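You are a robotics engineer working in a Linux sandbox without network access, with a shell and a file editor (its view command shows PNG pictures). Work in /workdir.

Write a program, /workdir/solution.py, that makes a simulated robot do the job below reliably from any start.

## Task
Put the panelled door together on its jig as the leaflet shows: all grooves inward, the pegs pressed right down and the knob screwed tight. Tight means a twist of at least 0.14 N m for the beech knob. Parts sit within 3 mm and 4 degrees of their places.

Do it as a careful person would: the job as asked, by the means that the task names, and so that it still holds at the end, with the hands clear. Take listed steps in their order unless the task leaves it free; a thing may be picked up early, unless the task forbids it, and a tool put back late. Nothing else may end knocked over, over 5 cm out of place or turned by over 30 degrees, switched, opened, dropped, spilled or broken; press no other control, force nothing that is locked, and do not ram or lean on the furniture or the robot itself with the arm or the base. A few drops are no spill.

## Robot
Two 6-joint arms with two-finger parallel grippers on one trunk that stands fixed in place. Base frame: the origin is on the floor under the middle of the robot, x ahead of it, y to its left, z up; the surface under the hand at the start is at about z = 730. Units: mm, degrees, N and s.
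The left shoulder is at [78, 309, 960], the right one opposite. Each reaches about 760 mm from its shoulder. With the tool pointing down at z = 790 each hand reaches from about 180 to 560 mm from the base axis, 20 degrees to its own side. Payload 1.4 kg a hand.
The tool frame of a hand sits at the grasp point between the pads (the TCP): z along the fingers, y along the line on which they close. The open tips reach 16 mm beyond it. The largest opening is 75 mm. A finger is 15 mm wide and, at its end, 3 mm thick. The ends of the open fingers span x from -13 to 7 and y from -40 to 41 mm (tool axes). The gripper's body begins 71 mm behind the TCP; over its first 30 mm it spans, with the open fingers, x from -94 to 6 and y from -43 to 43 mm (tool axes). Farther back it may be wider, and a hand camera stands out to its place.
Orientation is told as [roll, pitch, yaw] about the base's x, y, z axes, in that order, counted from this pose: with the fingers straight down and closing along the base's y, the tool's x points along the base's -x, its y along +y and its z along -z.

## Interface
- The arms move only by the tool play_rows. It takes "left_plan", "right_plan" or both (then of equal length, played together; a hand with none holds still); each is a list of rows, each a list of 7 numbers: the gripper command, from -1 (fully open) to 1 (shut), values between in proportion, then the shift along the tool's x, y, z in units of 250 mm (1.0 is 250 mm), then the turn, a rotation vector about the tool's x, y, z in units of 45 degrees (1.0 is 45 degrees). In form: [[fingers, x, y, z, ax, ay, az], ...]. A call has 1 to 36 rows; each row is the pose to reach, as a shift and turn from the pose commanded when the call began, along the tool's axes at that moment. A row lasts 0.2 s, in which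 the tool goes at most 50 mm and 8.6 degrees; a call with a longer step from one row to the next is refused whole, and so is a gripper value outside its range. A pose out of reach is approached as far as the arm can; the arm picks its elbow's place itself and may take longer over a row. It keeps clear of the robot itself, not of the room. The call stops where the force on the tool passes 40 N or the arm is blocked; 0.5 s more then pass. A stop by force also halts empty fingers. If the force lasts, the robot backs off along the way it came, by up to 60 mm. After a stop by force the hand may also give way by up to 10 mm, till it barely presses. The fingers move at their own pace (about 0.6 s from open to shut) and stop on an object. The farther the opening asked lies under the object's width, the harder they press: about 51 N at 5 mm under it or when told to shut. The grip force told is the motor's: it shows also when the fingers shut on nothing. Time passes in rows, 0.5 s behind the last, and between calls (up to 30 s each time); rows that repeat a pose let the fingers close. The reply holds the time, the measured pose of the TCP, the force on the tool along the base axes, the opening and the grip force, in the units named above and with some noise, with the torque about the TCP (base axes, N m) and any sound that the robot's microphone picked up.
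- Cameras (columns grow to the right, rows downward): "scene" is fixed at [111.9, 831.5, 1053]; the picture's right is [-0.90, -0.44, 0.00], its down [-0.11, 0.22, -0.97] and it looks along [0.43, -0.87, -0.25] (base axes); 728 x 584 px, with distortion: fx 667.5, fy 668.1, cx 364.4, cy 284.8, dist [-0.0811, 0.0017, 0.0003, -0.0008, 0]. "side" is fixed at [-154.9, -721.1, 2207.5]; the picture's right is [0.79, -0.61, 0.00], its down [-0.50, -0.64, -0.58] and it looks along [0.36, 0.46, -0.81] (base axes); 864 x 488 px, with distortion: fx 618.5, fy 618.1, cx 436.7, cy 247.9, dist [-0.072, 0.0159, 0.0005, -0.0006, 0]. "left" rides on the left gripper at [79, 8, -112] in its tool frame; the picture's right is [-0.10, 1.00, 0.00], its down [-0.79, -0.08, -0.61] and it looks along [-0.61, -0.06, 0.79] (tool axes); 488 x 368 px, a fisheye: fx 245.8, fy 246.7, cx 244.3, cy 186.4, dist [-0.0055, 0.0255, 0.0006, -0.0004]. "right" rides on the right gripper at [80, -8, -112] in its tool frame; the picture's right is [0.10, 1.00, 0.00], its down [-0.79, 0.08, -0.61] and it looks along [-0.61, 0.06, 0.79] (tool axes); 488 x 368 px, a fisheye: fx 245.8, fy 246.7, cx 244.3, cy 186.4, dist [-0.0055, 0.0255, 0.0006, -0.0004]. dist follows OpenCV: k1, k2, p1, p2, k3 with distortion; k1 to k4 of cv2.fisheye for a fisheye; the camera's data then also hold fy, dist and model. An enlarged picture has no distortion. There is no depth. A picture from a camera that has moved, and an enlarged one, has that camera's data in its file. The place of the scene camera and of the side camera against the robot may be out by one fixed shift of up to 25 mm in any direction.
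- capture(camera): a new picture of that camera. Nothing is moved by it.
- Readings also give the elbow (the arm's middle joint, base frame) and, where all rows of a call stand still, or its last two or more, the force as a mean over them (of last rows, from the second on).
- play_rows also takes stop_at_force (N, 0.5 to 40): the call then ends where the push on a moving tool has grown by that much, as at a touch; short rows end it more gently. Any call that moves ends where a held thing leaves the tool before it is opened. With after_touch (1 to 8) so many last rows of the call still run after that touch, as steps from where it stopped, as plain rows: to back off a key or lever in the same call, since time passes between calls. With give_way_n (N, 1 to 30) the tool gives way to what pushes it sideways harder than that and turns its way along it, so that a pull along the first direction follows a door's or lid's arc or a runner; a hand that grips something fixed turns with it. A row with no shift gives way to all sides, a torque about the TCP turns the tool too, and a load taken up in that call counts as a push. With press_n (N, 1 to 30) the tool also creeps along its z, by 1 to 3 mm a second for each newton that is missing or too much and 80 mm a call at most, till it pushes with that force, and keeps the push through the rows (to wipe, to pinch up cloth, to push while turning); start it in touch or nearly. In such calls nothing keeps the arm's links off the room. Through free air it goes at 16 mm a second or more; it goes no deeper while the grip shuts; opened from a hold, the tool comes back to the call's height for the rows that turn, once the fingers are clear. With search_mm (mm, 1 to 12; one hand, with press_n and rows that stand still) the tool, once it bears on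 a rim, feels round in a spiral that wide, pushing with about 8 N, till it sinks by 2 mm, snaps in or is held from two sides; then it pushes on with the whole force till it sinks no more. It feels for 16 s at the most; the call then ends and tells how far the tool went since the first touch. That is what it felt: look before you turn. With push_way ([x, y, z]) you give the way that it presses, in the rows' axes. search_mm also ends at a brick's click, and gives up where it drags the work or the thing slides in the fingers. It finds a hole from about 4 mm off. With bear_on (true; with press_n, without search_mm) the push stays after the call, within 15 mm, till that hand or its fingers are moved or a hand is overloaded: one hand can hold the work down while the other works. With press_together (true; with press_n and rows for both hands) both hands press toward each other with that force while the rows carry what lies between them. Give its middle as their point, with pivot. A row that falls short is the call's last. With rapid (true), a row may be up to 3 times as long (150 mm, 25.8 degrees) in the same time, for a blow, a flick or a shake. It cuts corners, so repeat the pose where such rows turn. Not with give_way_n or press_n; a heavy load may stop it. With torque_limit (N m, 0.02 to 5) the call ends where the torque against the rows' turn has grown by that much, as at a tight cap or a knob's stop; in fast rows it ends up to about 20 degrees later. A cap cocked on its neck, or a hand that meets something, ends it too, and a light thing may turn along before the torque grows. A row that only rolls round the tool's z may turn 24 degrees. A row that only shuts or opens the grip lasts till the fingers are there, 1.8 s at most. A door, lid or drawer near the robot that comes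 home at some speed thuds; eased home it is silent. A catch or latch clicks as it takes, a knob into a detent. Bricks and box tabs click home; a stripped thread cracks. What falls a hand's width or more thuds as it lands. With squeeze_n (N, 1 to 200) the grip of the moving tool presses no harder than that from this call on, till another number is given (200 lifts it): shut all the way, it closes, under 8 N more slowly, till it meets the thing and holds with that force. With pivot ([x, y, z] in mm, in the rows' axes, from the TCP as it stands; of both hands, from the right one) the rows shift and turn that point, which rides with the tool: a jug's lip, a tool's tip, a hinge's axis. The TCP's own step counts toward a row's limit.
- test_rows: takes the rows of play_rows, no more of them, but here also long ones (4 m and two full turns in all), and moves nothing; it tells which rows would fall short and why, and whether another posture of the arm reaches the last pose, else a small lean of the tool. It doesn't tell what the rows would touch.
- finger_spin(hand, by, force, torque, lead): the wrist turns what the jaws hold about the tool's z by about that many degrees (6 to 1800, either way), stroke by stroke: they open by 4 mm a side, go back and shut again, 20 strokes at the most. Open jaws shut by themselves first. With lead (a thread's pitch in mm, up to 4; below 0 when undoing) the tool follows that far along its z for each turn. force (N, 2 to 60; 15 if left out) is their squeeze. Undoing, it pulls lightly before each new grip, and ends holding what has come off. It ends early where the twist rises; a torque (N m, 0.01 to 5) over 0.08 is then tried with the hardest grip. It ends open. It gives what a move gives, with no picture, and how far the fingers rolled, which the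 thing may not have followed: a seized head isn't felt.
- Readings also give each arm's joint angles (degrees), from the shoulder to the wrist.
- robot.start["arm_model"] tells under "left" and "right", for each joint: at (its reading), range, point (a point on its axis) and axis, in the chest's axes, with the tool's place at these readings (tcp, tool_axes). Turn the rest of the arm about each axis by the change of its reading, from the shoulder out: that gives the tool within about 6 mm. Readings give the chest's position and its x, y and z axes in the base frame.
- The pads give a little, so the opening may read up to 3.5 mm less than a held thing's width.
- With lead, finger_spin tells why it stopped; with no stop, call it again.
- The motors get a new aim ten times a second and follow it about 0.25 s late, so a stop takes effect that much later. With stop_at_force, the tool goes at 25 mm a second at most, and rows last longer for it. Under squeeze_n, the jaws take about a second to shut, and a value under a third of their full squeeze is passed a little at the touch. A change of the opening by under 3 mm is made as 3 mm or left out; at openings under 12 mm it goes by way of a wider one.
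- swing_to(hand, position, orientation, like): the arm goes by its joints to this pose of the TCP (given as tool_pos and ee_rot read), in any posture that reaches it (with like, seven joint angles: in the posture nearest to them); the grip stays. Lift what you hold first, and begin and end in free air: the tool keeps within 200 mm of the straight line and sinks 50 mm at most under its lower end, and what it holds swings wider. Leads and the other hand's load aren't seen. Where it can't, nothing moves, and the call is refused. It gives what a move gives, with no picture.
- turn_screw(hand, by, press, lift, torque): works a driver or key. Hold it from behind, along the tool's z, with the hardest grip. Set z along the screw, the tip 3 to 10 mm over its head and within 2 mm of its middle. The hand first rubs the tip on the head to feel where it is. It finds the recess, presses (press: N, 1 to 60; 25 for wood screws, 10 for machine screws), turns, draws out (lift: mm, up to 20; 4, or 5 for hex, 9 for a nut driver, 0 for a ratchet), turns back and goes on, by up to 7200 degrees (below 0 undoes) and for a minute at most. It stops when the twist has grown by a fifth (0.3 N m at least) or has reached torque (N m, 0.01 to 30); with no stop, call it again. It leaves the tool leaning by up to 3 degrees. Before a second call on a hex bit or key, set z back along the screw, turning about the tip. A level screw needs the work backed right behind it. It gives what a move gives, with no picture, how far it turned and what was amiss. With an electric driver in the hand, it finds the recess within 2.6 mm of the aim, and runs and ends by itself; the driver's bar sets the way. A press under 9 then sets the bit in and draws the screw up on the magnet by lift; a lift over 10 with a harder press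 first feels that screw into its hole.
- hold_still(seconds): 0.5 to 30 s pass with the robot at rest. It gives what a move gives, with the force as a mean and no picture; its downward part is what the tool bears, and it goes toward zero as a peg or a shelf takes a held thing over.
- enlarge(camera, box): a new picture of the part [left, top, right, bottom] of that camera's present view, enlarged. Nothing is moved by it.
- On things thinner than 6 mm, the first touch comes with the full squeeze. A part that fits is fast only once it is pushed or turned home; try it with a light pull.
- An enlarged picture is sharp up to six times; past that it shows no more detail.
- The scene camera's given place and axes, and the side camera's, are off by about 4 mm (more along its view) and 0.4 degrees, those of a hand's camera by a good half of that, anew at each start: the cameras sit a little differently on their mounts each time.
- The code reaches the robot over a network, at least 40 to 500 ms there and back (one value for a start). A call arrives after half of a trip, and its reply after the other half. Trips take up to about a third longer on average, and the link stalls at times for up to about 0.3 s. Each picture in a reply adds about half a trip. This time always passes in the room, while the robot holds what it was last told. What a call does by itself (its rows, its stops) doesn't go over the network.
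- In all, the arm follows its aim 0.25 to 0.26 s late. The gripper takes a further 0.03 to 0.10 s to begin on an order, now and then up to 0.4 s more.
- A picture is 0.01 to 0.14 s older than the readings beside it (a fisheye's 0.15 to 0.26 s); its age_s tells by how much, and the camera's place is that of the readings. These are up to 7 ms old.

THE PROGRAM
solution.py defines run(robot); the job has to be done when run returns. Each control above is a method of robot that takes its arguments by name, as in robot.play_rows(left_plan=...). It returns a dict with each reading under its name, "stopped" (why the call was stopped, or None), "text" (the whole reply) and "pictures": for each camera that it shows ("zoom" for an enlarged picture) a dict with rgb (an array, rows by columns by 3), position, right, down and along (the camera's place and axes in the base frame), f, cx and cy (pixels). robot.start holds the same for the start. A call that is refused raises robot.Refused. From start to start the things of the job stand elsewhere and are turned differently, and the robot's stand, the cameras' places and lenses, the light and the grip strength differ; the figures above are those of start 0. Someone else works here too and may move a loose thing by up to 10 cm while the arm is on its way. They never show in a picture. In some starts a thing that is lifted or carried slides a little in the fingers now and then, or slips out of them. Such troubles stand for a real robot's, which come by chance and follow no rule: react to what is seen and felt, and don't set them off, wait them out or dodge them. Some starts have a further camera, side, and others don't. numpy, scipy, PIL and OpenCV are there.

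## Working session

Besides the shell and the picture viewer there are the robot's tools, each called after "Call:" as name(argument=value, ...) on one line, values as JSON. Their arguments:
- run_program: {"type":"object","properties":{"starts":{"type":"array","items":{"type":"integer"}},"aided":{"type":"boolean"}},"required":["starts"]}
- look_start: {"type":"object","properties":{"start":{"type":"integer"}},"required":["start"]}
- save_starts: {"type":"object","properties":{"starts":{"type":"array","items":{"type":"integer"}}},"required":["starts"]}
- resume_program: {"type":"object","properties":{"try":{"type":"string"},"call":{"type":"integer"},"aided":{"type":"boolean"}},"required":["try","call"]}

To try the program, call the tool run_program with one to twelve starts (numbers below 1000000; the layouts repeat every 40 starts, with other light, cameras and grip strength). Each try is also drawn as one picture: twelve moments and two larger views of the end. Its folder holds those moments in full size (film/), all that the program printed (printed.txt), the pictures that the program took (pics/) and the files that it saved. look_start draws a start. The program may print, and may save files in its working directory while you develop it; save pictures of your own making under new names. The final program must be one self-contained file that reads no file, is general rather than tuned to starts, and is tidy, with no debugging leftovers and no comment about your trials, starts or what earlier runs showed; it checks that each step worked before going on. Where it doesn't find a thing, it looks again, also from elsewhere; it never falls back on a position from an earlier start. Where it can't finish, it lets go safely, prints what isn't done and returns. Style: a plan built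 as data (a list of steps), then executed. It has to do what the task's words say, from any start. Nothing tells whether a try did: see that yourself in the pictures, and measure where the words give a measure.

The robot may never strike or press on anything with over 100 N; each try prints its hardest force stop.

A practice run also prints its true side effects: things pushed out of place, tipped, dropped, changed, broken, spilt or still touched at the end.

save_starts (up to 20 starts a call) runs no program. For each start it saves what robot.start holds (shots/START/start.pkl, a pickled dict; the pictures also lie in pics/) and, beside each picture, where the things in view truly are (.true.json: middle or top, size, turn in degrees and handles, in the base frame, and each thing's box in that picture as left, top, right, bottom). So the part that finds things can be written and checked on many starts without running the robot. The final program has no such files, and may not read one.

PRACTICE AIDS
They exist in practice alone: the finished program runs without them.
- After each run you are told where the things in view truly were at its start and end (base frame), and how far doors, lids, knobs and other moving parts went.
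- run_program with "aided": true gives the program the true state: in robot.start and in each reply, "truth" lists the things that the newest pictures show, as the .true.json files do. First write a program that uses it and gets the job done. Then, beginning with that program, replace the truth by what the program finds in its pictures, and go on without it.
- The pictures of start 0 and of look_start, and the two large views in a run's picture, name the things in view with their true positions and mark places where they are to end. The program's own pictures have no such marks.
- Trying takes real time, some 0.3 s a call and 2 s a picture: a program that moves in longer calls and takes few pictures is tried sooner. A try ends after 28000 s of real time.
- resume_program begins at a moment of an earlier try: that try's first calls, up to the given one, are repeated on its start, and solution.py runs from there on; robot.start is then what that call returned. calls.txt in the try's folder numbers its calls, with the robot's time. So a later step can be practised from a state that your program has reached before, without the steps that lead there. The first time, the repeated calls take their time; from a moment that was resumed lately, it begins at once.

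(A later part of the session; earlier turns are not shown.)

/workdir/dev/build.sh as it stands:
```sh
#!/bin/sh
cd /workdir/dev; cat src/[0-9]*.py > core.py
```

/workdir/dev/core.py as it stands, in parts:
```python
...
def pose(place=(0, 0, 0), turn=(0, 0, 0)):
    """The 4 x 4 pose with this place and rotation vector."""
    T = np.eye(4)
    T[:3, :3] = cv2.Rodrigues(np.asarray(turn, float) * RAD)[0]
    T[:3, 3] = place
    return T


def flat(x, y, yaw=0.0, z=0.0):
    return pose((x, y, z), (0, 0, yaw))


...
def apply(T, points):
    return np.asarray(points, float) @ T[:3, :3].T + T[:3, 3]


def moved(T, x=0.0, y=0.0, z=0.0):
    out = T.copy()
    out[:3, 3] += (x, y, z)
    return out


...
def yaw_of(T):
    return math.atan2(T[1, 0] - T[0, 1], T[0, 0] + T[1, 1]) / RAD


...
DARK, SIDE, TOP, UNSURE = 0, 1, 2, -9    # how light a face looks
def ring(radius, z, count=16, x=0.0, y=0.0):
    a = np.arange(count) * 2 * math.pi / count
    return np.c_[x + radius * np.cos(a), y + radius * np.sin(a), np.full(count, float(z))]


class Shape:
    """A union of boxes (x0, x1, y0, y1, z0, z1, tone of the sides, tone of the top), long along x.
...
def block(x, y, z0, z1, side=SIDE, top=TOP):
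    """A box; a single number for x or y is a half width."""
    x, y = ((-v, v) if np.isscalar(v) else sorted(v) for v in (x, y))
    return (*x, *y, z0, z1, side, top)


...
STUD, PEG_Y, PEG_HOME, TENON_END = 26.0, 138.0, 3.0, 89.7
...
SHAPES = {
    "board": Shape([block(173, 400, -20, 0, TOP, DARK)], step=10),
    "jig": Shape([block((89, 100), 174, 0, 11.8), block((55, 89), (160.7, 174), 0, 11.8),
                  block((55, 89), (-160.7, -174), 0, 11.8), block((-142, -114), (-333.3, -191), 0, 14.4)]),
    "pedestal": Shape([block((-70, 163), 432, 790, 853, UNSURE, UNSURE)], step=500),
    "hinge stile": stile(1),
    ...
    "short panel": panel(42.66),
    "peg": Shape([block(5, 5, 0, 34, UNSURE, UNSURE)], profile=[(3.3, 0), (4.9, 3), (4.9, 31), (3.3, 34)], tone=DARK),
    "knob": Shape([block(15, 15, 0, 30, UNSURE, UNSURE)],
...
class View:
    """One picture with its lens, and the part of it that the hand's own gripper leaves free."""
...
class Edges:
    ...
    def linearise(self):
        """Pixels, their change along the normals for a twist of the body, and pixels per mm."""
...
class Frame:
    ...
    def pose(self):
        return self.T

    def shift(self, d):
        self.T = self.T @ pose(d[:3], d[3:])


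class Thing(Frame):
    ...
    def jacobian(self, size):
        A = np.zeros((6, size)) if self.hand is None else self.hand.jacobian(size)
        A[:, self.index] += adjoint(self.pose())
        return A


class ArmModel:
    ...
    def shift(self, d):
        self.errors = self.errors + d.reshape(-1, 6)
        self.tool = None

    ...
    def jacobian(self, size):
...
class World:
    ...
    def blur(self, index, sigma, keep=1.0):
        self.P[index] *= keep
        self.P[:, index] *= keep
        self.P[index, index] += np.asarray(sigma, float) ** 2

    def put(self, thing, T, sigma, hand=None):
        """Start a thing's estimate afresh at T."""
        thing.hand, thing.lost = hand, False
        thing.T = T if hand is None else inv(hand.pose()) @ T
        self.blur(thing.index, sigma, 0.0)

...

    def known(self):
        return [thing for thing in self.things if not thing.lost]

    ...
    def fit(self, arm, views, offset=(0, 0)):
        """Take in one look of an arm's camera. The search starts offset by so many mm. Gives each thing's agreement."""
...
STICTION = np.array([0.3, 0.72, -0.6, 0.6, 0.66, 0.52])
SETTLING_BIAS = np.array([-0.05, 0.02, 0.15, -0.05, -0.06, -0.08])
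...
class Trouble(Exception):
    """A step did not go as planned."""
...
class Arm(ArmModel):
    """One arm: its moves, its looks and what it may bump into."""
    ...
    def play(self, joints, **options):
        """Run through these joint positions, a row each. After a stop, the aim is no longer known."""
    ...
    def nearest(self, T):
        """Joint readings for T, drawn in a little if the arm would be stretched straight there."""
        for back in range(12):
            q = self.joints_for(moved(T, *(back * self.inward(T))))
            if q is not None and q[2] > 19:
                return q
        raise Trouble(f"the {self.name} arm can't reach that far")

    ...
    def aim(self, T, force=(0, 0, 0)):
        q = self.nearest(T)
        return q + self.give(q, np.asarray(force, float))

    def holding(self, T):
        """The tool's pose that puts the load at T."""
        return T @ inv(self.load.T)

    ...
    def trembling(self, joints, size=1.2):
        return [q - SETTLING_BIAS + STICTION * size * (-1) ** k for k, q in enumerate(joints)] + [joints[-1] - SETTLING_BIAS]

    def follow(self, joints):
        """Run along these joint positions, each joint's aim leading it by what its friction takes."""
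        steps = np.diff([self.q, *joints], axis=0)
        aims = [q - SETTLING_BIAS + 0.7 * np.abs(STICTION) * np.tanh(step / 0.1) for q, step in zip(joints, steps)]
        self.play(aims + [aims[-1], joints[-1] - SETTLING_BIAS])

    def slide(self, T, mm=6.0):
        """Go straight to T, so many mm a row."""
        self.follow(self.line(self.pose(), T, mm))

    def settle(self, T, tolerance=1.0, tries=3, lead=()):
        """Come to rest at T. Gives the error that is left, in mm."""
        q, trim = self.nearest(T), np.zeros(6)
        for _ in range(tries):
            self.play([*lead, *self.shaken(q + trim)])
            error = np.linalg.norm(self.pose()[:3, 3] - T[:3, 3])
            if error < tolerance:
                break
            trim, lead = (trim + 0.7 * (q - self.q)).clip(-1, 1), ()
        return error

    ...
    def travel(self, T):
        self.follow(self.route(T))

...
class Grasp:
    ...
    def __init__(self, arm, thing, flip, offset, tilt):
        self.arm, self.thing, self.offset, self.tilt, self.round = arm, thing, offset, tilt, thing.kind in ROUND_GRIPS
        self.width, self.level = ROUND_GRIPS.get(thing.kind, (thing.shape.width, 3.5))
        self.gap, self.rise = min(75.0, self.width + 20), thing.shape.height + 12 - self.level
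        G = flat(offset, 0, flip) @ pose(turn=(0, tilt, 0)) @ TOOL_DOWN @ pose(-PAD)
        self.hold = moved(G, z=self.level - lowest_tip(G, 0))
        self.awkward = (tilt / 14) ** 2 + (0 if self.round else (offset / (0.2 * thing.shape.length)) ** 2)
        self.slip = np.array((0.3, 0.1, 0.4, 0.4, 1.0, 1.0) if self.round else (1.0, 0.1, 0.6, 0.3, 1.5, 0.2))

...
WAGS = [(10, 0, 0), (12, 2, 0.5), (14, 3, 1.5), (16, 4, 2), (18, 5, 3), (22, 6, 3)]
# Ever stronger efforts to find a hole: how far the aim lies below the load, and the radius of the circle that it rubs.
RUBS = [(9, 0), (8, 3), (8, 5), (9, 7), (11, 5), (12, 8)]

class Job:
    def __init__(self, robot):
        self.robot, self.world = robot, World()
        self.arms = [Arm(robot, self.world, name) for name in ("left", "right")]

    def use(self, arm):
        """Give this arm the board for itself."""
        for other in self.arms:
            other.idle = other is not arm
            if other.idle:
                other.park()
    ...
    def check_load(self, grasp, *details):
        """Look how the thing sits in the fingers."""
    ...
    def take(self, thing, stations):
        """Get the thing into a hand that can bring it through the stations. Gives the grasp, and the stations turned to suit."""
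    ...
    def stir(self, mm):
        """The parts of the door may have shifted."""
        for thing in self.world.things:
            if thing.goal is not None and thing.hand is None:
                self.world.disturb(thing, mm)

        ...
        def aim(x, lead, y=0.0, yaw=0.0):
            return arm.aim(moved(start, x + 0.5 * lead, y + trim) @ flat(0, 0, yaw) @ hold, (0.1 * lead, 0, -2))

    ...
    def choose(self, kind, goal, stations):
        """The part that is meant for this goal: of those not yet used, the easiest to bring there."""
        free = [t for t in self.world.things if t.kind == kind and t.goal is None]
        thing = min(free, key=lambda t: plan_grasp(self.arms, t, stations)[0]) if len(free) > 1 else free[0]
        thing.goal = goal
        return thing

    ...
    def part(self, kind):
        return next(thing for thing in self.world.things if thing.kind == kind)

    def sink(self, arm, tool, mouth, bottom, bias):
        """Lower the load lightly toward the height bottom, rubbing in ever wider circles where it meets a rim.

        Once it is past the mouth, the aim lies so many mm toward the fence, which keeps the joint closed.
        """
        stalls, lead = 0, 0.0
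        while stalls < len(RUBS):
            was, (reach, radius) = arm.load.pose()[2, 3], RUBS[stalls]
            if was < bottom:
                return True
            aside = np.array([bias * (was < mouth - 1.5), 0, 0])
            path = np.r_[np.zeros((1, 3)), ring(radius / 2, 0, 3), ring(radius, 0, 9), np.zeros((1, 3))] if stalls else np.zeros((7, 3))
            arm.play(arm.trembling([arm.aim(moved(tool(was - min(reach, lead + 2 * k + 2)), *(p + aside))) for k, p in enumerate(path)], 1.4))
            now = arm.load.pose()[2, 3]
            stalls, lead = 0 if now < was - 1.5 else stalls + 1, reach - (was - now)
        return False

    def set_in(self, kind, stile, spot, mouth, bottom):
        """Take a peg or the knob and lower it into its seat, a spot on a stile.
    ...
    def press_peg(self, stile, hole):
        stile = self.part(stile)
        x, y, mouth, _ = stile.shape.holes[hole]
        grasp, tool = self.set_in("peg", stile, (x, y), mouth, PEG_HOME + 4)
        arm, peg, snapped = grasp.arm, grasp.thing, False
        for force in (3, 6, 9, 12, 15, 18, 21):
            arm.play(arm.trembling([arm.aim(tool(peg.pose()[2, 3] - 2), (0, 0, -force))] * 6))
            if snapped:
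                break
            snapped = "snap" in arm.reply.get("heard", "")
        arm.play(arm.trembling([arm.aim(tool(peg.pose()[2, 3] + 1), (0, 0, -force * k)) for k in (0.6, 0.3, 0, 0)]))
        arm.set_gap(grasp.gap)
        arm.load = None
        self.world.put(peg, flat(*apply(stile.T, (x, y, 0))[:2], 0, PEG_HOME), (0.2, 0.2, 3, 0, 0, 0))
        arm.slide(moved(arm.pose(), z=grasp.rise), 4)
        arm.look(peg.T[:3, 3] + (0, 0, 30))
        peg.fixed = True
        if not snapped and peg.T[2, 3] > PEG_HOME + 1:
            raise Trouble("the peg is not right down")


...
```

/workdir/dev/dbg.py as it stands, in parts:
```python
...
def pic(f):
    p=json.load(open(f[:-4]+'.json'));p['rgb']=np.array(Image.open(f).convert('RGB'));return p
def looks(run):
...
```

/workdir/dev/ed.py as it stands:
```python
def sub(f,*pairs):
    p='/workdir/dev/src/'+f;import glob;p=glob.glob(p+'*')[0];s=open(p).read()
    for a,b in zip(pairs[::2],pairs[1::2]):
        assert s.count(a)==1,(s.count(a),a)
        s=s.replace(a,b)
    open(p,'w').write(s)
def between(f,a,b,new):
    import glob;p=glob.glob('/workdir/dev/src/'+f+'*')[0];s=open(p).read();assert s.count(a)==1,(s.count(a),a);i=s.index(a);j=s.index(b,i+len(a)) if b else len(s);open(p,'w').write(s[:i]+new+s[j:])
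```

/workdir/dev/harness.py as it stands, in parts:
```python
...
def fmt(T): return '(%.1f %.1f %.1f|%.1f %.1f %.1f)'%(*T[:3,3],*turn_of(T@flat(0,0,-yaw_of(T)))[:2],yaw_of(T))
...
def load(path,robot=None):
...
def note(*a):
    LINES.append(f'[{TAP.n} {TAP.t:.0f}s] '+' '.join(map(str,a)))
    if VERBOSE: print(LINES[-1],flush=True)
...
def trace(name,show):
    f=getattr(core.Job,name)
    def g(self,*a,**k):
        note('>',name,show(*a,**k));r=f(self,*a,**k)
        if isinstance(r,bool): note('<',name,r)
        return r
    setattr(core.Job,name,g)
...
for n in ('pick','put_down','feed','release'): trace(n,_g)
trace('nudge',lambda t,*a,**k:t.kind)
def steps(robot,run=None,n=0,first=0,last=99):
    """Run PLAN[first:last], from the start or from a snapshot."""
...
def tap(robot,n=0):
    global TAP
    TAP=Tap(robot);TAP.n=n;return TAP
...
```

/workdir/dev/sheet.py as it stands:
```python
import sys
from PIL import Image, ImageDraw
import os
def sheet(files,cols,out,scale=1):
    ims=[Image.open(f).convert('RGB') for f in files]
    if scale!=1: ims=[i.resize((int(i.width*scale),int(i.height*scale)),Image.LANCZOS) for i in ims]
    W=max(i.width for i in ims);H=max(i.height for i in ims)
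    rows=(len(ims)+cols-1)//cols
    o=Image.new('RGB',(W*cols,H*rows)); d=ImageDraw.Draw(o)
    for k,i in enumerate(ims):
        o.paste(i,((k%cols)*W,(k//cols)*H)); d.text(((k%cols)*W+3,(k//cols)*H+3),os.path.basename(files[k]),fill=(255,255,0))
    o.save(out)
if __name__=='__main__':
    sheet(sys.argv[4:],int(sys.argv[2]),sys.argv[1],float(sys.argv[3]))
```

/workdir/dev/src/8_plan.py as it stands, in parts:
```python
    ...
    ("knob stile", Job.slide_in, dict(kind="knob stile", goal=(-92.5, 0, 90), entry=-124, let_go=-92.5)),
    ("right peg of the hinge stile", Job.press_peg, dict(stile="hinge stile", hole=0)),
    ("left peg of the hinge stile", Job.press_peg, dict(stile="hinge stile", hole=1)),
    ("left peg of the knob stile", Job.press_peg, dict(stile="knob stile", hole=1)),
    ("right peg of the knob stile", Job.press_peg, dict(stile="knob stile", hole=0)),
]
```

View /tmp/s.png

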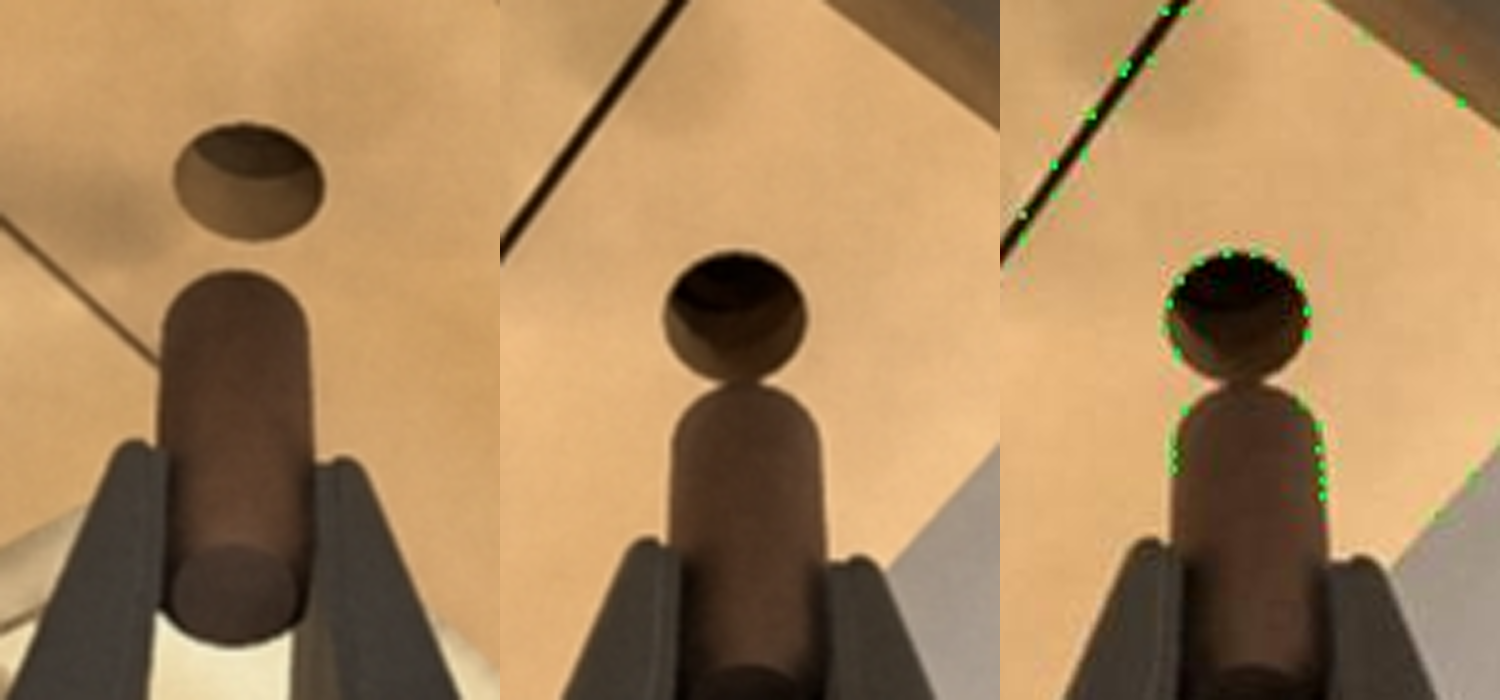

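```bash
cd /workdir; cat > /tmp/pf.py <<'E'
import sys;sys.path.insert(0,'/workdir/dev')
from harness import *
import dbg
L=dbg.looks('024_start8');print([(n,c,len(f)) for n,c,f in L])
zs=[l for l in L if len(l[2])==2]
for prof in [(3.3,3,4.9),(3.85,1.2,5),(3.85,2,5),(3.85,3,5),(3.7,2,4.9),(3.85,1.2,4.9),(3.9,2.5,4.9)]:
  r,h,R=prof;out=[]
  for snapn,idx in ((595,5),(643,10)):
    SHAPES['peg']=Shape([block(5, 5, 0, 34, UNSURE, UNSURE)], profile=[(r, 0), (R, h), (R, 34-h), (r, 34)], tone=DARK)
    job=load(f'/workdir/runs/024_start8/snap_{snapn}.pkl');W=job.world
    n,c,f=zs[idx];a=[a for a in job.arms if a.name==c][0];views=[View(dbg.pic(x)) for x in f]
    p=[t for t in W.things if t.kind=='peg' and t.goal is not None][-1]
    W.put(p,flat(*p.T[:2,3],0,3),(.2,.2,3,0,0,0));W.fit(a,views)
    res=np.concatenate([(lambda l:((l[0]*e.normals).sum(1)-e.found)/l[2])(e.linearise()) for e in W.edges if e.body is p and e.view is views[1]])
    out.append((fmt(p.T),len(res),res.mean().round(2),res.std().round(2)))
  print(prof,out)
E
OMP_NUM_THREADS=1 python3 /tmp/pf.py; grep -h -A6 '"walnut peg"' shots/8/pics/*side.true.json shots/8/pics/*scene.true.json | head -3;  python3 -c "
import json,glob
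for f in glob.glob('shots/8/pics/*.true.json'):
  for t in json.load(open(f))['things']:
    if 'peg' in t['name'] or 'beech' in t['name']: print(t)
" | head -6
```

```text
[(602, 'left', 1), (606, 'right', 1), (610, 'right', 1), (612, 'right', 2), (619, 'right', 2), (626, 'right', 2), (634, 'right', 2), (641, 'right', 2), (655, 'right', 2), (662, 'left', 1), (668, 'left', 1), (671, 'left', 2), (677, 'left', 2), (684, 'left', 2), (692, 'left', 2), (705, 'left', 2), (709, 'left', 1), (715, 'left', 1), (717, 'left', 2), (734, 'left', 2)]
(3.3, 3, 4.9) [('(65.9 -138.4 4.5|0.0 0.0 0.0)', 18, np.float64(-0.11), np.float64(0.11)), ('(66.0 138.1 4.3|0.0 0.0 0.0)', 13, np.float64(-0.16), np.float64(0.16))]
(3.85, 1.2, 5) [('(65.9 -138.4 2.6|0.0 0.0 0.0)', 15, np.float64(-0.03), np.float64(0.15)), ('(66.0 138.1 2.3|0.0 0.0 0.0)', 14, np.float64(-0.11), np.float64(0.16))]
(3.85, 2, 5) [('(65.9 -138.4 3.4|0.0 0.0 0.0)', 17, np.float64(-0.06), np.float64(0.15)), ('(66.0 138.1 3.1|0.0 0.0 0.0)', 13, np.float64(-0.12), np.float64(0.16))]
(3.85, 3, 5) [('(65.9 -138.4 3.7|0.0 0.0 0.0)', 17, np.float64(-0.09), np.float64(0.18)), ('(66.0 138.1 3.8|0.0 0.0 0.0)', 16, np.float64(-0.12), np.float64(0.16))]
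(3.7, 2, 4.9) [('(65.9 -138.4 3.7|0.0 0.0 0.0)', 17, np.float64(-0.11), np.float64(0.11)), ('(66.0 138.1 3.3|0.0 0.0 0.0)', 13, np.float64(-0.15), np.float64(0.16))]
(3.85, 1.2, 4.9) [('(65.9 -138.4 2.9|0.0 0.0 0.0)', 16, np.float64(-0.09), np.float64(0.11)), ('(66.0 138.1 2.6|0.0 0.0 0.0)', 13, np.float64(-0.17), np.float64(0.15))]
(3.9, 2.5, 4.9) [('(65.9 -138.4 3.7|0.0 0.0 0.0)', 17, np.float64(-0.13), np.float64(0.15)), ('(66.0 138.1 3.7|0.0 0.0 0.0)', 15, np.float64(-0.16), np.float64(0.16))]
{"time_s": 0.0, "things": [{"name": "knob stile", "centre": [582.0, 55.0, 766.0], "size": [320.0, 38.0, 32.0], "yaw": -90.0, "tilt": 0, "foot_top_z": [750.0, 782.0], "box": [461, 222, 509, 297]}, {"name": "end rail", "centre": [497.0, 277.0, 760.0], "size": [40.0, 180.0, 20.0], "yaw": -90.0, "tilt": 0, "foot_top_z": [750.0, 770.0], "box": [437, 209, 463, 224]}, {"name": "end rail", "centre": [497.0, 417.0, 760.0], "size": [40.0, 180.0, 20.0], "yaw": -90.0, "tilt": 0, "foot_top_z": [750.0, 770.0], "box": [397, 191, 451, 201]}, {"name": "middle rail", "centre": [497.0, 347.0, 760.0], "size": [36.0, 180.0, 20.0], "yaw": -90.0, "tilt": 0, "foot_top_z": [750.0, 770.0], "box": [401, 198, 457, 213]}, {"name": "long muntin", "centre": [359.0, 345.0, 760.0], "size": [138.0, 30.0, 20.0], "yaw": -90.0, "tilt": 0, "foot_top_z": [750.0, 770.0], "box": [379, 199, 396, 227]}, {"name": "short muntin", "centre": [297.0, 325.0, 760.0], "size": [86.0, 30.0, 20.0], "yaw": -90.0, "tilt": 0, "foot_top_z": [750.0, 770.0], "box": [363, 209, 377, 229]}, {"name": "long panel", "centre": [563.0, -230.0, 759.0], "size": [138.0, 56.0, 18.0], "yaw": -90.0, "tilt": 0, "foot_top_z": [750.0, 768.0], "box": [492, 306, 532, 349]}, {"name": "short panel", "centre": [387.0, -177.0, 759.0], "size": [86.0, 56.0, 18.0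], "yaw": -90.0, "tilt": 0, "foot_top_z": [750.0, 768.0], "box": [426, 311, 455, 340]}, {"name": "long panel", "centre": [476.0, -230.0, 759.0], "size": [138.0, 56.0, 18.0], "yaw": -90.0, "tilt": 0, "foot_top_z": [750.0, 768.0], "box": [461, 312, 499, 356]}, {"name": "short panel", "centre": [387.0, -294.0, 759.0], "size": [86.0, 56.0, 18.0], "yaw": -90.0, "tilt": 0, "foot_top_z": [750.0, 768.0], "box": [437, 344, 469, 375]}, {"name": "walnut peg", "centre": [307.0, -150.0, 769.0], "size": [10.0, 10.0, 34.0], "yaw": -90.0, "tilt": 0, "foot_top_z": [752.0, 786.0], "box": [405, 316, 409, 324]}, {"name": "walnut peg", "centre": [307.0, -188.0, 769.0], "size": [10.0, 10.0, 34.0], "yaw": -90.0, "tilt": 0, "foot_top_z": [752.0, 786.0], "box": [408, 326, 413, 334]}, {"name": "walnut peg", "centre": [307.0, -226.0, 769.0], "size": [10.0, 10.0, 34.0], "yaw": -90.0, "tilt": 0, "foot_top_z": [752.0, 786.0], "box": [412, 337, 416, 346]}, {"name": "walnut peg", "centre": [307.0, -264.0, 769.0], "size": [10.0, 10.0, 34.0], "yaw": -90.0, "tilt": 0, "foot_top_z": [752.0, 786.0], "box": [415, 348, 420, 357]}, {"name": "beech knob", "centre": [307.0, -317.0, 765.0], "size": [30.0, 30.0, 30.0], "yaw": -90.0, "tilt": 0, "foot_top_z": [750.0, 780.0], "box": [416, 364, 429, 379]}, {"name": "door jig board", "centre": [435.0, 55.0, 747.0], "size": [800.0, 346.0, 34.0], "yaw": -90.0, "tilt": 0, "foot_top_z": [730.0, 764.0], "box": [353, 189, 545, 393]}]}
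--
{"time_s": 0.0, "things": [{"name": "knob stile", "centre": [582.0, 55.0, 766.0], "size": [320.0, 38.0, 32.0], "yaw": -90.0, "tilt": 0, "foot_top_z": [750.0, 782.0], "box": [469, 277, 570, 387]}, {"name": "end rail", "centre": [497.0, 277.0, 760.0], "size": [40.0, 180.0, 20.0], "yaw": -90.0, "tilt": 0, "foot_top_z": [750.0, 770.0], "box": [369, 261, 475, 282]}, {"name": "end rail", "centre": [497.0, 417.0, 760.0], "size": [40.0, 180.0, 20.0], "yaw": -90.0, "tilt": 0, "foot_top_z": [750.0, 770.0], "box": [359, 237, 455, 255]}, {"name": "middle rail", "centre": [497.0, 347.0, 760.0], "size": [36.0, 180.0, 20.0], "yaw": -90.0, "tilt": 0, "foot_top_z": [750.0, 770.0], "box": [364, 248, 465, 268]}, {"name": "long muntin", "centre": [359.0, 345.0, 760.0], "size": [138.0, 30.0, 20.0], "yaw": -90.0, "tilt": 0, "foot_top_z": [750.0, 770.0], "box": [327, 244, 351, 280]}, {"name": "short muntin", "centre": [297.0, 325.0, 760.0], "size": [86.0, 30.0, 20.0], "yaw": -90.0, "tilt": 0, "foot_top_z": [750.0, 770.0], "box": [294, 254, 313, 280]}, {"name": "long panel", "centre": [563.0, -230.0, 759.0], "size": [138.0, 56.0, 18.0], "yaw": -90.0, "tilt": 0, "foot_top_z": [750.0, 768.0], "box": [532, 399, 637, 484]}, {"name": "short panel", "centre": [387.0, -177.0, 759.0], "size": [86.0, 56.0, 18.0], "yaw": -90.0, "tilt": 0, "foot_top_z": [750.0, 768.0], "box": [375, 397, 440, 450]}, {"name": "long panel", "centre": [476.0, -230.0, 759.0], "size": [138.0, 56.0, 18.0], "yaw": -90.0, "tilt": 0, "foot_top_z": [750.0, 768.0], "box": [457, 404, 551, 492]}, {"name": "short panel", "centre": [387.0, -294.0, 759.0], "size": [86.0, 56.0, 18.0], "yaw": -90.0, "tilt": 0, "foot_top_z": [750.0, 768.0], "box": [391, 458, 470, 527]}, {"name": "walnut peg", "centre": [307.0, -150.0, 769.0], "size": [10.0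, 10.0, 34.0], "yaw": -90.0, "tilt": 0, "foot_top_z": [752.0, 786.0], "box": [326, 390, 335, 412]}, {"name": "walnut peg", "centre": [307.0, -188.0, 769.0], "size": [10.0, 10.0, 34.0], "yaw": -90.0, "tilt": 0, "foot_top_z": [752.0, 786.0], "box": [328, 408, 338, 431]}, {"name": "walnut peg", "centre": [307.0, -226.0, 769.0], "size": [10.0, 10.0, 34.0], "yaw": -90.0, "tilt": 0, "foot_top_z": [752.0, 786.0], "box": [331, 428, 341, 452]}, {"name": "walnut peg", "centre": [307.0, -264.0, 769.0], "size": [10.0, 10.0, 34.0], "yaw": -90.0, "tilt": 0, "foot_top_z": [752.0, 786.0], "box": [333, 450, 345, 476]}, {"name": "beech knob", "centre": [307.0, -317.0, 765.0], "size": [30.0, 30.0, 30.0], "yaw": -90.0, "tilt": 0, "foot_top_z": [750.0, 780.0], "box": [327, 487, 362, 529]}, {"name": "door jig board", "centre": [435.0, 55.0, 747.0], "size": [800.0, 346.0, 34.0], "yaw": -90.0, "tilt": 0, "foot_top_z": [730.0, 764.0], "box": [282, 243, 677, 563]}]}
{'name': 'walnut peg', 'centre': [307.0, -150.0, 769.0], 'size': [10.0, 10.0, 34.0], 'yaw': -90.0, 'tilt': 0, 'foot_top_z': [752.0, 786.0], 'box': [405, 316, 409, 324]}
{'name': 'walnut peg', 'centre': [307.0, -188.0, 769.0], 'size': [10.0, 10.0, 34.0], 'yaw': -90.0, 'tilt': 0, 'foot_top_z': [752.0, 786.0], 'box': [408, 326, 413, 334]}
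{'name': 'walnut peg', 'centre': [307.0, -226.0, 769.0], 'size': [10.0, 10.0, 34.0], 'yaw': -90.0, 'tilt': 0, 'foot_top_z': [752.0, 786.0], 'box': [412, 337, 416, 346]}
{'name': 'walnut peg', 'centre': [307.0, -264.0, 769.0], 'size': [10.0, 10.0, 34.0], 'yaw': -90.0, 'tilt': 0, 'foot_top_z': [752.0, 786.0], 'box': [415, 348, 420, 357]}
{'name': 'beech knob', 'centre': [307.0, -317.0, 765.0], 'size': [30.0, 30.0, 30.0], 'yaw': -90.0, 'tilt': 0, 'foot_top_z': [750.0, 780.0], 'box': [416, 364, 429, 379]}
{'name': 'walnut peg', 'centre': [307.0, -150.0, 769.0], 'size': [10.0, 10.0, 34.0], 'yaw': -90.0, 'tilt': 0, 'foot_top_z': [752.0, 786.0], 'box': [326, 390, 335, 412]}
```

```bash
cd /workdir; python3 - <<'E'
import sys;sys.path.insert(0,'dev')
from ed import *
sub('2','profile=[(3.3, 0), (4.9, 3), (4.9, 31), (3.3, 34)]','profile=[(3.85, 0), (5, 1.6), (5, 32.4), (3.85, 34)]')
between('7','# Ever stronger efforts to find a hole','\n\nclass Job','''# Where a peg or the knob is tapped down, around the seat as it was seen, till it drops in.
TAPS = np.r_[np.zeros((3, 3)), ring(1.2, 0, 5), ring(2.3, 0, 8)]
''')
between('7','    def sink(self','        arm.play(arm.trembling([arm.aim(tool(peg.pose()[2, 3] + 1)','''    def set_in(self, kind, stile, spot, mouth, depth):
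        """Take a peg or the knob and tap it down on its seat, a spot on a stile, till it drops in by about that depth.

        Each landing corrects the next aim. Gives the grasp, and the tool's pose as a function of the load's height.
        """
        def seat(z, yaw=0.0):
            return flat(*apply(stile.T, (*spot, 0))[:2], yaw, z)

        stations = [seat(mouth + 20), seat(mouth - 14)]
        thing = self.choose(kind, stations[1], stations)
        grasp, (over, _) = self.take(thing, stations)
        arm, trim = grasp.arm, np.zeros(3)

        def tool(z):
            return arm.holding(seat(z, yaw_of(over)))

        for k, aside in enumerate(np.tile(TAPS, (2, 1))):
            if k % 8 == 0:
                arm.travel(tool(mouth + 22))
                self.stir(0.5)
                self.check_load(grasp, seat(mouth + 8)[:3, 3])
            arm.tap(*(moved(tool(z), *(aside + trim)) for z in (mouth + 12, mouth - depth)))
            if thing.pose()[2, 3] < mouth - depth / 2:
                return grasp, tool
            trim[:2] += 0.6 * (seat(0)[:3, 3] + aside - thing.pose()[:3, 3])[:2]
        raise Trouble(f"the {kind} does not find its seat")

    def press_peg(self, stile, hole):
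        stile = self.part(stile)
        x, y, mouth, _ = stile.shape.holes[hole]
        grasp, tool = self.set_in("peg", stile, (x, y), mouth, 6)
        arm, peg, snapped = grasp.arm, grasp.thing, False
        closing = stile.kind == "knob stile"    # a push toward the fence keeps that stile's joints closed
        for push, radius in ((2, 0), (4, 3), (6, 6), (8, 6)):
            heights = np.r_[[peg.pose()[2, 3]] * 3, np.linspace(peg.pose()[2, 3], PEG_HOME - push / 2, 9)]
            arm.play(arm.trembling([arm.aim(moved(tool(z), *p), (closing * push, 0, 0)) for z, p in zip(heights, ring(radius, 0, 12))]))
            snapped = "snap" in arm.reply.get("heard", "")
            if peg.pose()[2, 3] < PEG_HOME + 6:
                break
        else:
            raise Trouble("the peg is stopped by the tenon")
        for force in (4, 8, 12, 15, 18, 21):
            arm.play(arm.trembling([arm.aim(tool(PEG_HOME), (closing, 0, -force))] * 5))
            if snapped:
                break
            snapped = "snap" in arm.reply.get("heard", "")
''')
sub('5','''    def settle(self, T''','''    def tap(self, high, low):
        """Go up to high, and come down to low with every joint moving one way only, so that it lands alike each time."""
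        q0, q1 = self.nearest(high) + np.abs(STICTION) * (2, 0, 0, 0, 2, 2), self.nearest(low)
        lead = 0.7 * np.abs(STICTION) * np.tanh((q1 - q0) / 0.15) - SETTLING_BIAS
        self.play([q0] * 3 + [q0 + (q1 - q0) * s + lead for s in (0.25, 0.5, 0.7, 0.87, 1)])

    def settle(self, T''')
between('8','''    ("right peg of the hinge''',''']''','''    ("right peg of the knob stile", Job.press_peg, dict(stile="knob stile", hole=0)),
    ("left peg of the knob stile", Job.press_peg, dict(stile="knob stile", hole=1)),
    ("left peg of the hinge stile", Job.press_peg, dict(stile="hinge stile", hole=1)),
    ("right peg of the hinge stile", Job.press_peg, dict(stile="hinge stile", hole=0)),
''')
s=open('dev/harness.py').read()
s=s.replace("trace('nudge'","""_tap=core.Arm.tap
def _tp(a,hi,lo):
    _tap(a,hi,lo);note('  tap aim',(lo@a.load.T)[:3,3].round(1),'got',a.load.pose()[:3,3].round(1),a.reply[a.name+'_ft_force'])
core.Arm.tap=_tp
trace('nudge'""")
open('dev/harness.py','w').write(s)
E
sh dev/build.sh; tail -8 dev/src/8_plan.py
cat > solution.py <<'E'
import sys;sys.path.insert(0,'/workdir/dev')
from harness import *
def run(robot):
    steps(robot,'020_start8',542,10)
E
```

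```text
    ("second short panel", Job.slide_in, dict(kind="short panel", goal=(-50, 82, 90), entry=-106, let_go=-68)),
    ("second long panel", Job.slide_in, dict(kind="long panel", goal=(-50, -56, 90), entry=-106, let_go=-68)),
    ("knob stile", Job.slide_in, dict(kind="knob stile", goal=(-92.5, 0, 90), entry=-124, let_go=-92.5)),
    ("right peg of the knob stile", Job.press_peg, dict(stile="knob stile", hole=0)),
    ("left peg of the knob stile", Job.press_peg, dict(stile="knob stile", hole=1)),
    ("left peg of the hinge stile", Job.press_peg, dict(stile="hinge stile", hole=1)),
    ("right peg of the hinge stile", Job.press_peg, dict(stile="hinge stile", hole=0)),
]
```

Call:
resume_program(try="020_start8", call=542)

```text
start 8: the program ran to its end; ended at 1182 s after 40 calls; force stops 0; side effects: door peg1 is still touched; picture: runs/028_start8/film.png
truly, at the start (base frame, mm): knob stile middle [582.0, 55.0, 766.0], turned -90.0 degrees; end rail middle [497.0, 277.0, 760.0], turned -90.0 degrees; end rail middle [497.0, 417.0, 760.0], turned -90.0 degrees; middle rail middle [497.0, 347.0, 760.0], turned -90.0 degrees; long muntin middle [359.0, 345.0, 760.0], turned -90.0 degrees; short muntin middle [297.0, 325.0, 760.0], turned -90.0 degrees; long panel middle [563.0, -230.0, 759.0], turned -90.0 degrees; short panel middle [387.0, -177.0, 759.0], turned -90.0 degrees; long panel middle [476.0, -230.0, 759.0], turned -90.0 degrees; short panel middle [387.0, -294.0, 759.0], turned -90.0 degrees; walnut peg middle [307.0, -150.0, 769.0], turned -90.0 degrees; walnut peg middle [307.0, -188.0, 769.0], turned -90.0 degrees; walnut peg middle [307.0, -226.0, 769.0], turned -90.0 degrees; walnut peg middle [307.0, -264.0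, 769.0], turned -90.0 degrees; beech knob middle [307.0, -317.0, 765.0], turned -90.0 degrees; door jig board middle [435.0, 55.0, 747.0], turned -90.0 degrees
truly, at the end (base frame, mm): knob stile middle [343.0, 55.0, 766.0], turned -90.0 degrees; end rail middle [424.0, -85.0, 760.0], turned -90.0 degrees; end rail middle [424.0, 195.0, 760.0], turned 90.0 degrees; middle rail middle [424.0, 81.0, 760.0], turned -90.0 degrees; long muntin middle [423.0, -1.0, 760.0], turned 90.0 degrees; short muntin middle [423.0, 137.0, 760.0], turned 90.0 degrees; long panel middle [385.0, -1.0, 759.0], turned 90.0 degrees; short panel middle [462.0, 137.0, 759.0], turned -90.0 degrees; long panel middle [461.0, -1.0, 759.0], turned -90.0 degrees; short panel middle [385.0, 137.0, 759.0], turned -90.0 degrees; walnut peg middle [346.0, -83.0, 770.0], turned -120.0 degrees; walnut peg middle [403.0, 185.0, 787.0], turned 77.0 degrees; walnut peg middle [307.0, -226.0, 769.0], turned -90.0 degrees; walnut peg middle [307.0, -264.0, 769.0], turned -90.0 degrees; beech knob middle [307.0, -317.0, 765.0], turned -90.0 degrees; door jig board middle [435.0, 55.0, 747.0], turned -90.0 degrees
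   !! 557 play_rows None ['heard: snap']
[563 1131s] 10 right peg of the knob stile (from 542) (-90.3 -138.5 4.6|0.0 0.0 0.0)
[582 1182s] TROUBLE the peg is stopped by the tenon
[582 1182s] SNAP 
real 100 s
```

```bash
cd /workdir; cat runs/028_start8/trace.txt | cut -c1-210
```

```text
[542 0s] > pick peg left off0 tilt0
[546 1104s]  look l (-126.0 -203.5 67.9|0.1 0.0 44.9) corr [-0.5  1.1 -0.3] p:22/1.00/1.0 F(-127.9 -205.1 2.0|0.0 0.0 0.0) [-0.7  1.7  0. ] 29.7
[549 1111s] < pick True
[550 1111s]  look l (-127.9 -203.6 58.1|0.6 0.5 44.9) corr [-0.5  0.6 -0.6] p:12/0.75/0.8 L(-128.3 -203.3 19.5|0.7 0.3 44.9) [ 0.6 -1.7  0. ] 8.8
[553 1115s]  look l (-92.2 -140.7 75.9|0.3 0.3 15.0) corr [-0.9 -0.1 -0.2] j:103/0.77/0.4 p:19/1.00/1.0 L(-92.4 -140.4 37.2|0.3 -0.4 15.0) [ 0.5 -1.9 -0.1] 8.8
[554 1117s]   tap aim [ -90.3 -138.4   14. ] got [ -90.3 -141.1   19.3] [0.4, -1.4, 2.8]
[555 1120s]   tap aim [ -90.4 -136.8   14. ] got [ -90.  -138.8   16.2] [0.1, -0.3, 0.9]
[563 1131s]  look l (-89.5 -137.8 61.8|0.3 1.1 15.0) corr [0.6 0.9 0. ] j:99/0.77/0.4 p:34/1.00/1.0 F(-90.3 -138.5 4.6|0.0 0.0 0.0) [ 1.2 -0.8  0. ] 29.7
[563 1131s] 10 right peg of the knob stile (from 542) (-90.3 -138.5 4.6|0.0 0.0 0.0)
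[563 1131s] > pick peg left off0 tilt8
[567 1144s]  look l (-130.3 -243.5 67.5|-0.4 -8.1 -179.7) corr [-0.6 -0.6 -0.5] k:40/0.75/0.5 p:25/1.00/1.0 F(-128.0 -243.1 2.0|0.0 0.0 -0.0) [ 0.  -0.7  0.1] 29.7
[572 1157s] < pick True
[573 1157s]  look l (-132.1 -240.6 62.3|0.3 -7.8 179.7) corr [-0.8 -0.6 -0.6] k:38/0.79/0.5 p:6/1.00/1.0 L(-130.8 -240.2 24.0|0.4 0.2 179.7) [-0.2 -0.7 -0.5] 8.8
[577 1167s]  look l (-89.3 136.9 79.8|2.3 8.0 -15.2) corr [ 0.8 -0.1 -0.4] p:7/1.00/1.0 L(-90.8 137.3 41.5|0.2 0.4 -15.2) [ 0.3  0.2 -0.9] 8.8
[578 1169s]   tap aim [-89.5 137.8  14. ] got [-89.7 136.8  15.4] [0.1, -0.2, 0.5]
[582 1182s] TROUBLE the peg is stopped by the tenon
[582 1182s] SNAP 
```

```bash
cd /workdir; cat > /tmp/lg.py <<'E'
import pickle,sys
for n,k,kw,r in pickle.load(open(f'/workdir/runs/{sys.argv[1]}/log.pkl','rb')):
    if int(sys.argv[2])<=n<=int(sys.argv[3]) and 'time' in r and k not in('capture','enlarge'):
        a=kw.get('hand') or ('left' if 'left_plan' in kw else 'right')
        print(n,k[:5],a[0],len(kw.get(a+'_plan',[])),r['time'],r[a+'_tool_pos'],r[a+'_ee_rot'],r[a+'_ft_force'],r[a+'_finger_gap'],r.get('heard',''),r.get('stopped') or '')
E
python3 /tmp/lg.py 028_start8 554 582; python3 dev/sheet.py /tmp/s.png 1 0.8 runs/028_start8/look_0573.jpg runs/028_start8/look_0577.jpg
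```

```text
554 play_ l 8 1117.4 [342.2, -95.8, 812.5] [-2.6, -1.1, 15.0] [0.4, -1.4, 2.8] 8.8  
555 play_ l 8 1119.6 [342.4, -94.0, 809.3] [-1.9, -1.4, 14.8] [0.1, -0.3, 0.9] 8.8  
556 play_ l 13 1122.8 [344.7, -93.6, 799.8] [-2.1, -1.7, 14.9] [-2.9, 0.3, -0.1] 8.8  
557 play_ l 6 1124.6 [343.5, -92.9, 794.9] [-1.6, -1.6, 15.0] [-1.8, 1.5, 2.4] 8.8 snap 
558 play_ l 6 1126.4 [343.5, -93.3, 794.3] [-1.5, -1.6, 15.1] [-0.7, -0.2, 8.3] 8.8  
559 play_ l 5 1128.0 [342.4, -94.3, 795.7] [-1.9, -1.3, 14.7] [-0.9, -0.2, 0.3] 8.8  
560 play_ l 2 1129.1 [342.0, -94.7, 795.8] [-1.9, -1.3, 14.7] [0.3, -0.4, 0.2] 29.7  
561 play_ l 8 1131.3 [341.5, -93.7, 815.8] [-1.4, -1.1, 14.6] [1.2, -0.8, 0.0] 29.7  
564 play_ l 2 1133.5 [341.3, -93.8, 815.9] [-1.4, -1.1, 14.6] [0.7, -0.7, -0.4] 29.7  
565 play_ l 36 1141.3 [313.5, -164.8, 825.7] [6.0, 6.6, -149.7] [-2.1, 4.7, 0.6] 29.7  
566 play_ l 12 1144.3 [296.8, -202.3, 828.8] [2.8, 9.9, -179.7] [0.0, -0.7, 0.1] 29.7  
568 play_ l 16 1148.5 [295.6, -199.9, 801.7] [2.0, 9.8, 179.8] [-0.6, 1.7, 1.2] 29.7  
569 play_ l 11 1151.3 [296.3, -201.9, 802.8] [2.4, 10.1, 180.0] [0.3, 0.5, -0.5] 29.7  
570 play_ l 11 1154.0 [296.8, -198.2, 798.5] [1.9, 9.8, 179.8] [1.1, -2.1, 0.8] 29.7  
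571 play_ l 2 1155.6 [297.3, -201.1, 801.8] [2.6, 10.0, 180.0] [0.1, -1.3, -0.6] 8.8  
572 play_ l 6 1157.3 [295.9, -199.2, 823.8] [1.9, 9.8, 179.7] [-0.2, -0.7, -0.5] 8.8  
574 play_ l 36 1165.4 [346.5, 187.8, 829.4] [1.1, 5.9, -15.5] [1.5, -0.3, -0.4] 8.8  
575 play_ l 4 1166.8 [345.1, 188.7, 829.5] [1.2, 6.4, -15.5] [0.3, 0.2, -0.9] 8.8  
578 play_ l 8 1169.4 [345.8, 188.1, 803.4] [1.1, 5.7, -15.5] [0.1, -0.2, 0.5] 8.8  
579 play_ l 13 1172.6 [357.8, 186.6, 803.5] [1.4, 3.4, -15.6] [0.4, -0.8, 8.3] 8.8  
580 play_ l 13 1175.8 [368.0, 185.7, 803.8] [2.1, 1.7, -15.5] [-1.7, 0.8, 7.2] 8.8  
581 play_ l 13 1179.0 [391.1, 182.5, 804.7] [3.3, -3.2, -15.5] [-0.3, 1.8, 7.9] 8.8  
582 play_ l 13 1182.1 [403.5, 180.3, 805.1] [3.3, -5.9, -15.5] [-1.9, 0.3, 6.7] 8.8  
```

View /tmp/s.png

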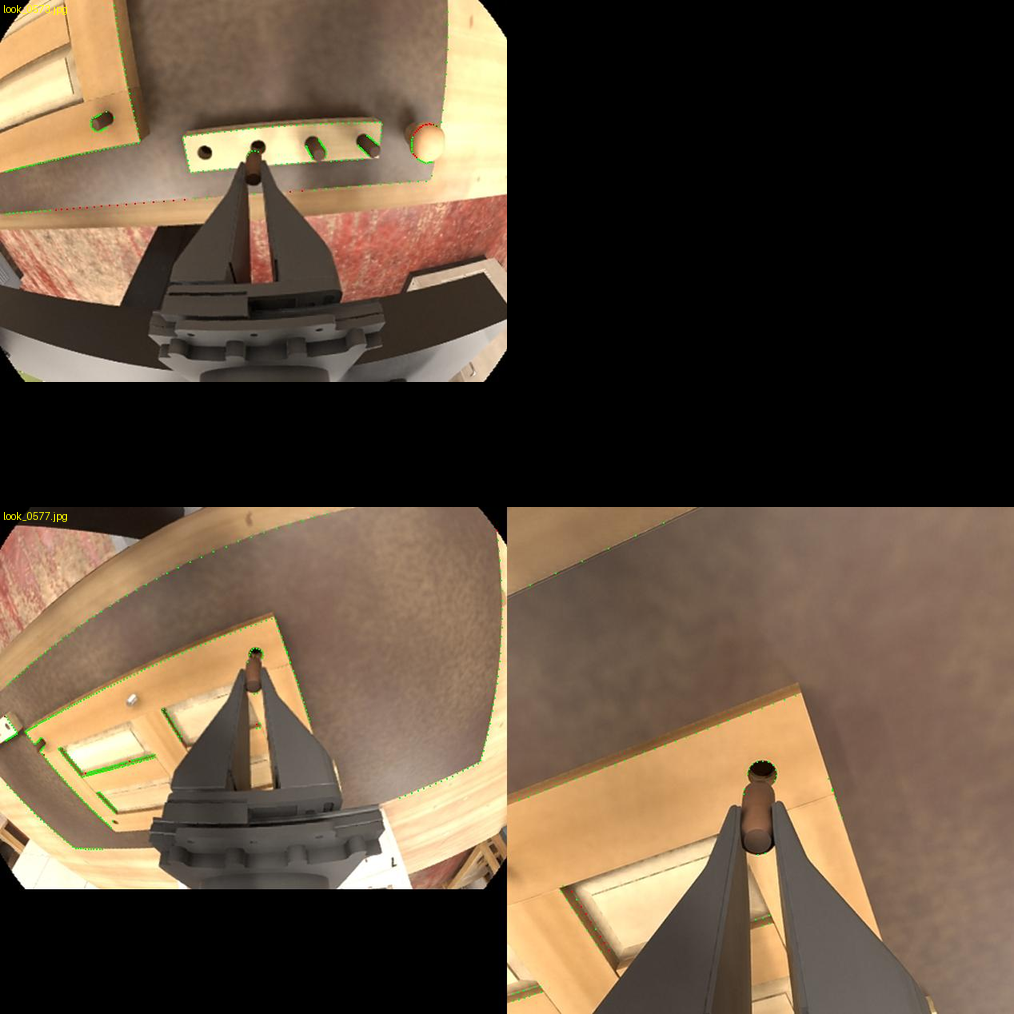

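```bash
cd /workdir; python3 - <<'E'
import sys;sys.path.insert(0,'dev')
from ed import *
sub('4','''    def known(self):''','''    def rests_at(self, thing, z):
        """Take in that the thing's bottom was felt to be at this height."""
        A, (x, y, now) = thing.jacobian(len(self.P)), thing.pose()[:3, 3]
        row = A[2] + y * A[3] - x * A[4]
        gain = self.P @ row / (row @ self.P @ row + 0.3 ** 2)
        self.shift(gain * (z - now))
        self.P = self.P - np.outer(gain, row @ self.P)

    def known(self):''')
between('7','    def set_in(self','        for force in (4, 8','''    def set_in(self, kind, stile, spot, mouth, depth):
        """Take a peg or the knob and tap it down on its seat, a spot on a stile, till it drops in by about that depth.

        A touch beside the seat tells its height in the fingers, and each landing corrects the next aim.
        Gives the grasp, and the tool's pose as a function of the load's height.
        """
        def seat(z, yaw=0.0):
            return flat(*apply(stile.T, (*spot, 0))[:2], yaw, z)

        stations = [seat(mouth + 14), seat(14)]
        thing = self.choose(kind, stations[1], stations)
        grasp, (over, _) = self.take(thing, stations)
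        arm, trim, top = grasp.arm, np.zeros(3), stile.shape.holes[0][2]
        beside = np.array([0, -np.sign(spot[0]) * (12 + 0.6 * grasp.width), 0])

        def tool(z):
            return arm.holding(seat(z, yaw_of(over)))

        def tap(aside, high, low):
            arm.tap(*(moved(tool(z), *(aside + trim)) for z in (high, low)))
            miss = seat(0)[:2, 3] + aside[:2] - thing.pose()[:2, 3]
            trim[:2] = (trim[:2] + 0.6 * miss).clip(-4, 4)

        for k, aside in enumerate(np.tile(TAPS, (2, 1))):
            if k % 8 == 0:
                arm.travel(moved(tool(mouth + 14), *beside))
                self.stir(0.5)
                self.check_load(grasp)
                tap(beside, top + 12, top - 8)
                self.world.blur(thing.index, (0.3, 0, 1.5, 0, 0, 0))
                self.world.rests_at(thing, top - 0.5)
                self.check_load(grasp, seat(top)[:3, 3] + beside / 2)
                arm.slide(moved(tool(mouth + 10), *beside))
            tap(aside, mouth + 12, mouth - depth)
            if thing.pose()[2, 3] < mouth - depth / 2:
                return grasp, tool
        raise Trouble(f"the {kind} does not find its seat")

    def press_peg(self, stile, hole):
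        stile = self.part(stile)
        x, y, mouth, _ = stile.shape.holes[hole]
        grasp, tool = self.set_in("peg", stile, (x, y), mouth, 7)
        arm, peg, snapped = grasp.arm, grasp.thing, False
        closing = stile.kind == "knob stile"    # a push toward the fence keeps that stile's joints closed
        for push, radius in ((4, 0), (10, 3), (16, 6), (24, 6)):
            heights = np.linspace(peg.pose()[2, 3] - 2, PEG_HOME - 1 - push / 4, 12)
            path = ring(radius, 0, 12, closing * push) * np.minimum(np.arange(1, 13) / 3, 1)[:, None]
            arm.follow([arm.aim(moved(tool(z), *p)) for z, p in zip(heights, path)])
            snapped = "snap" in arm.reply.get("heard", "")
            if not PEG_HOME + 6 < peg.pose()[2, 3] < mouth - 4:
                break
        if peg.pose()[2, 3] > PEG_HOME + 6:
            raise Trouble("the peg does not go down")
''')
sub('6','(0.3, 0.1, 0.4, 0.4, 1.0, 1.0) if self.round','(0.3, 0.1, 0.6, 0.4, 1.0, 1.0) if self.round')
E
sh dev/build.sh
```

```text
(no output)
```

Call:
resume_program(try="020_start8", call=542)

```text
start 8: the program ran to its end; ended at 1149 s after 29 calls; force stops 0; side effects: none; picture: runs/029_start8/film.png
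truly, at the start (base frame, mm): knob stile middle [582.0, 55.0, 766.0], turned -90.0 degrees; end rail middle [497.0, 277.0, 760.0], turned -90.0 degrees; end rail middle [497.0, 417.0, 760.0], turned -90.0 degrees; middle rail middle [497.0, 347.0, 760.0], turned -90.0 degrees; long muntin middle [359.0, 345.0, 760.0], turned -90.0 degrees; short muntin middle [297.0, 325.0, 760.0], turned -90.0 degrees; long panel middle [563.0, -230.0, 759.0], turned -90.0 degrees; short panel middle [387.0, -177.0, 759.0], turned -90.0 degrees; long panel middle [476.0, -230.0, 759.0], turned -90.0 degrees; short panel middle [387.0, -294.0, 759.0], turned -90.0 degrees; walnut peg middle [307.0, -150.0, 769.0], turned -90.0 degrees; walnut peg middle [307.0, -188.0, 769.0], turned -90.0 degrees; walnut peg middle [307.0, -226.0, 769.0], turned -90.0 degrees; walnut peg middle [307.0, -264.0, 769.0], turned -90.0 degrees; beech knob middle [307.0, -317.0, 765.0], turned -90.0 degrees; door jig board middle [435.0, 55.0, 747.0], turned -90.0 degrees
truly, at the end (base frame, mm): knob stile middle [342.0, 56.0, 766.0], turned -90.0 degrees; end rail middle [423.0, -85.0, 760.0], turned -90.0 degrees; end rail middle [424.0, 195.0, 760.0], turned 90.0 degrees; middle rail middle [424.0, 81.0, 760.0], turned -90.0 degrees; long muntin middle [423.0, -1.0, 760.0], turned 90.0 degrees; short muntin middle [423.0, 137.0, 760.0], turned 90.0 degrees; long panel middle [385.0, -1.0, 759.0], turned 90.0 degrees; short panel middle [462.0, 137.0, 759.0], turned -90.0 degrees; long panel middle [461.0, -1.0, 759.0], turned -90.0 degrees; short panel middle [385.0, 137.0, 759.0], turned -90.0 degrees; walnut peg middle [345.0, -82.0, 771.0], turned -107.0 degrees; walnut peg middle [307.0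, -188.0, 769.0], turned -90.0 degrees; walnut peg middle [307.0, -226.0, 769.0], turned -90.0 degrees; walnut peg middle [307.0, -264.0, 769.0], turned -90.0 degrees; beech knob middle [307.0, -317.0, 765.0], turned -90.0 degrees; door jig board middle [435.0, 55.0, 747.0], turned -90.0 degrees
[571 1148s] TROUBLE the peg is not right down
[571 1148s] SNAP 
real 71 s
```

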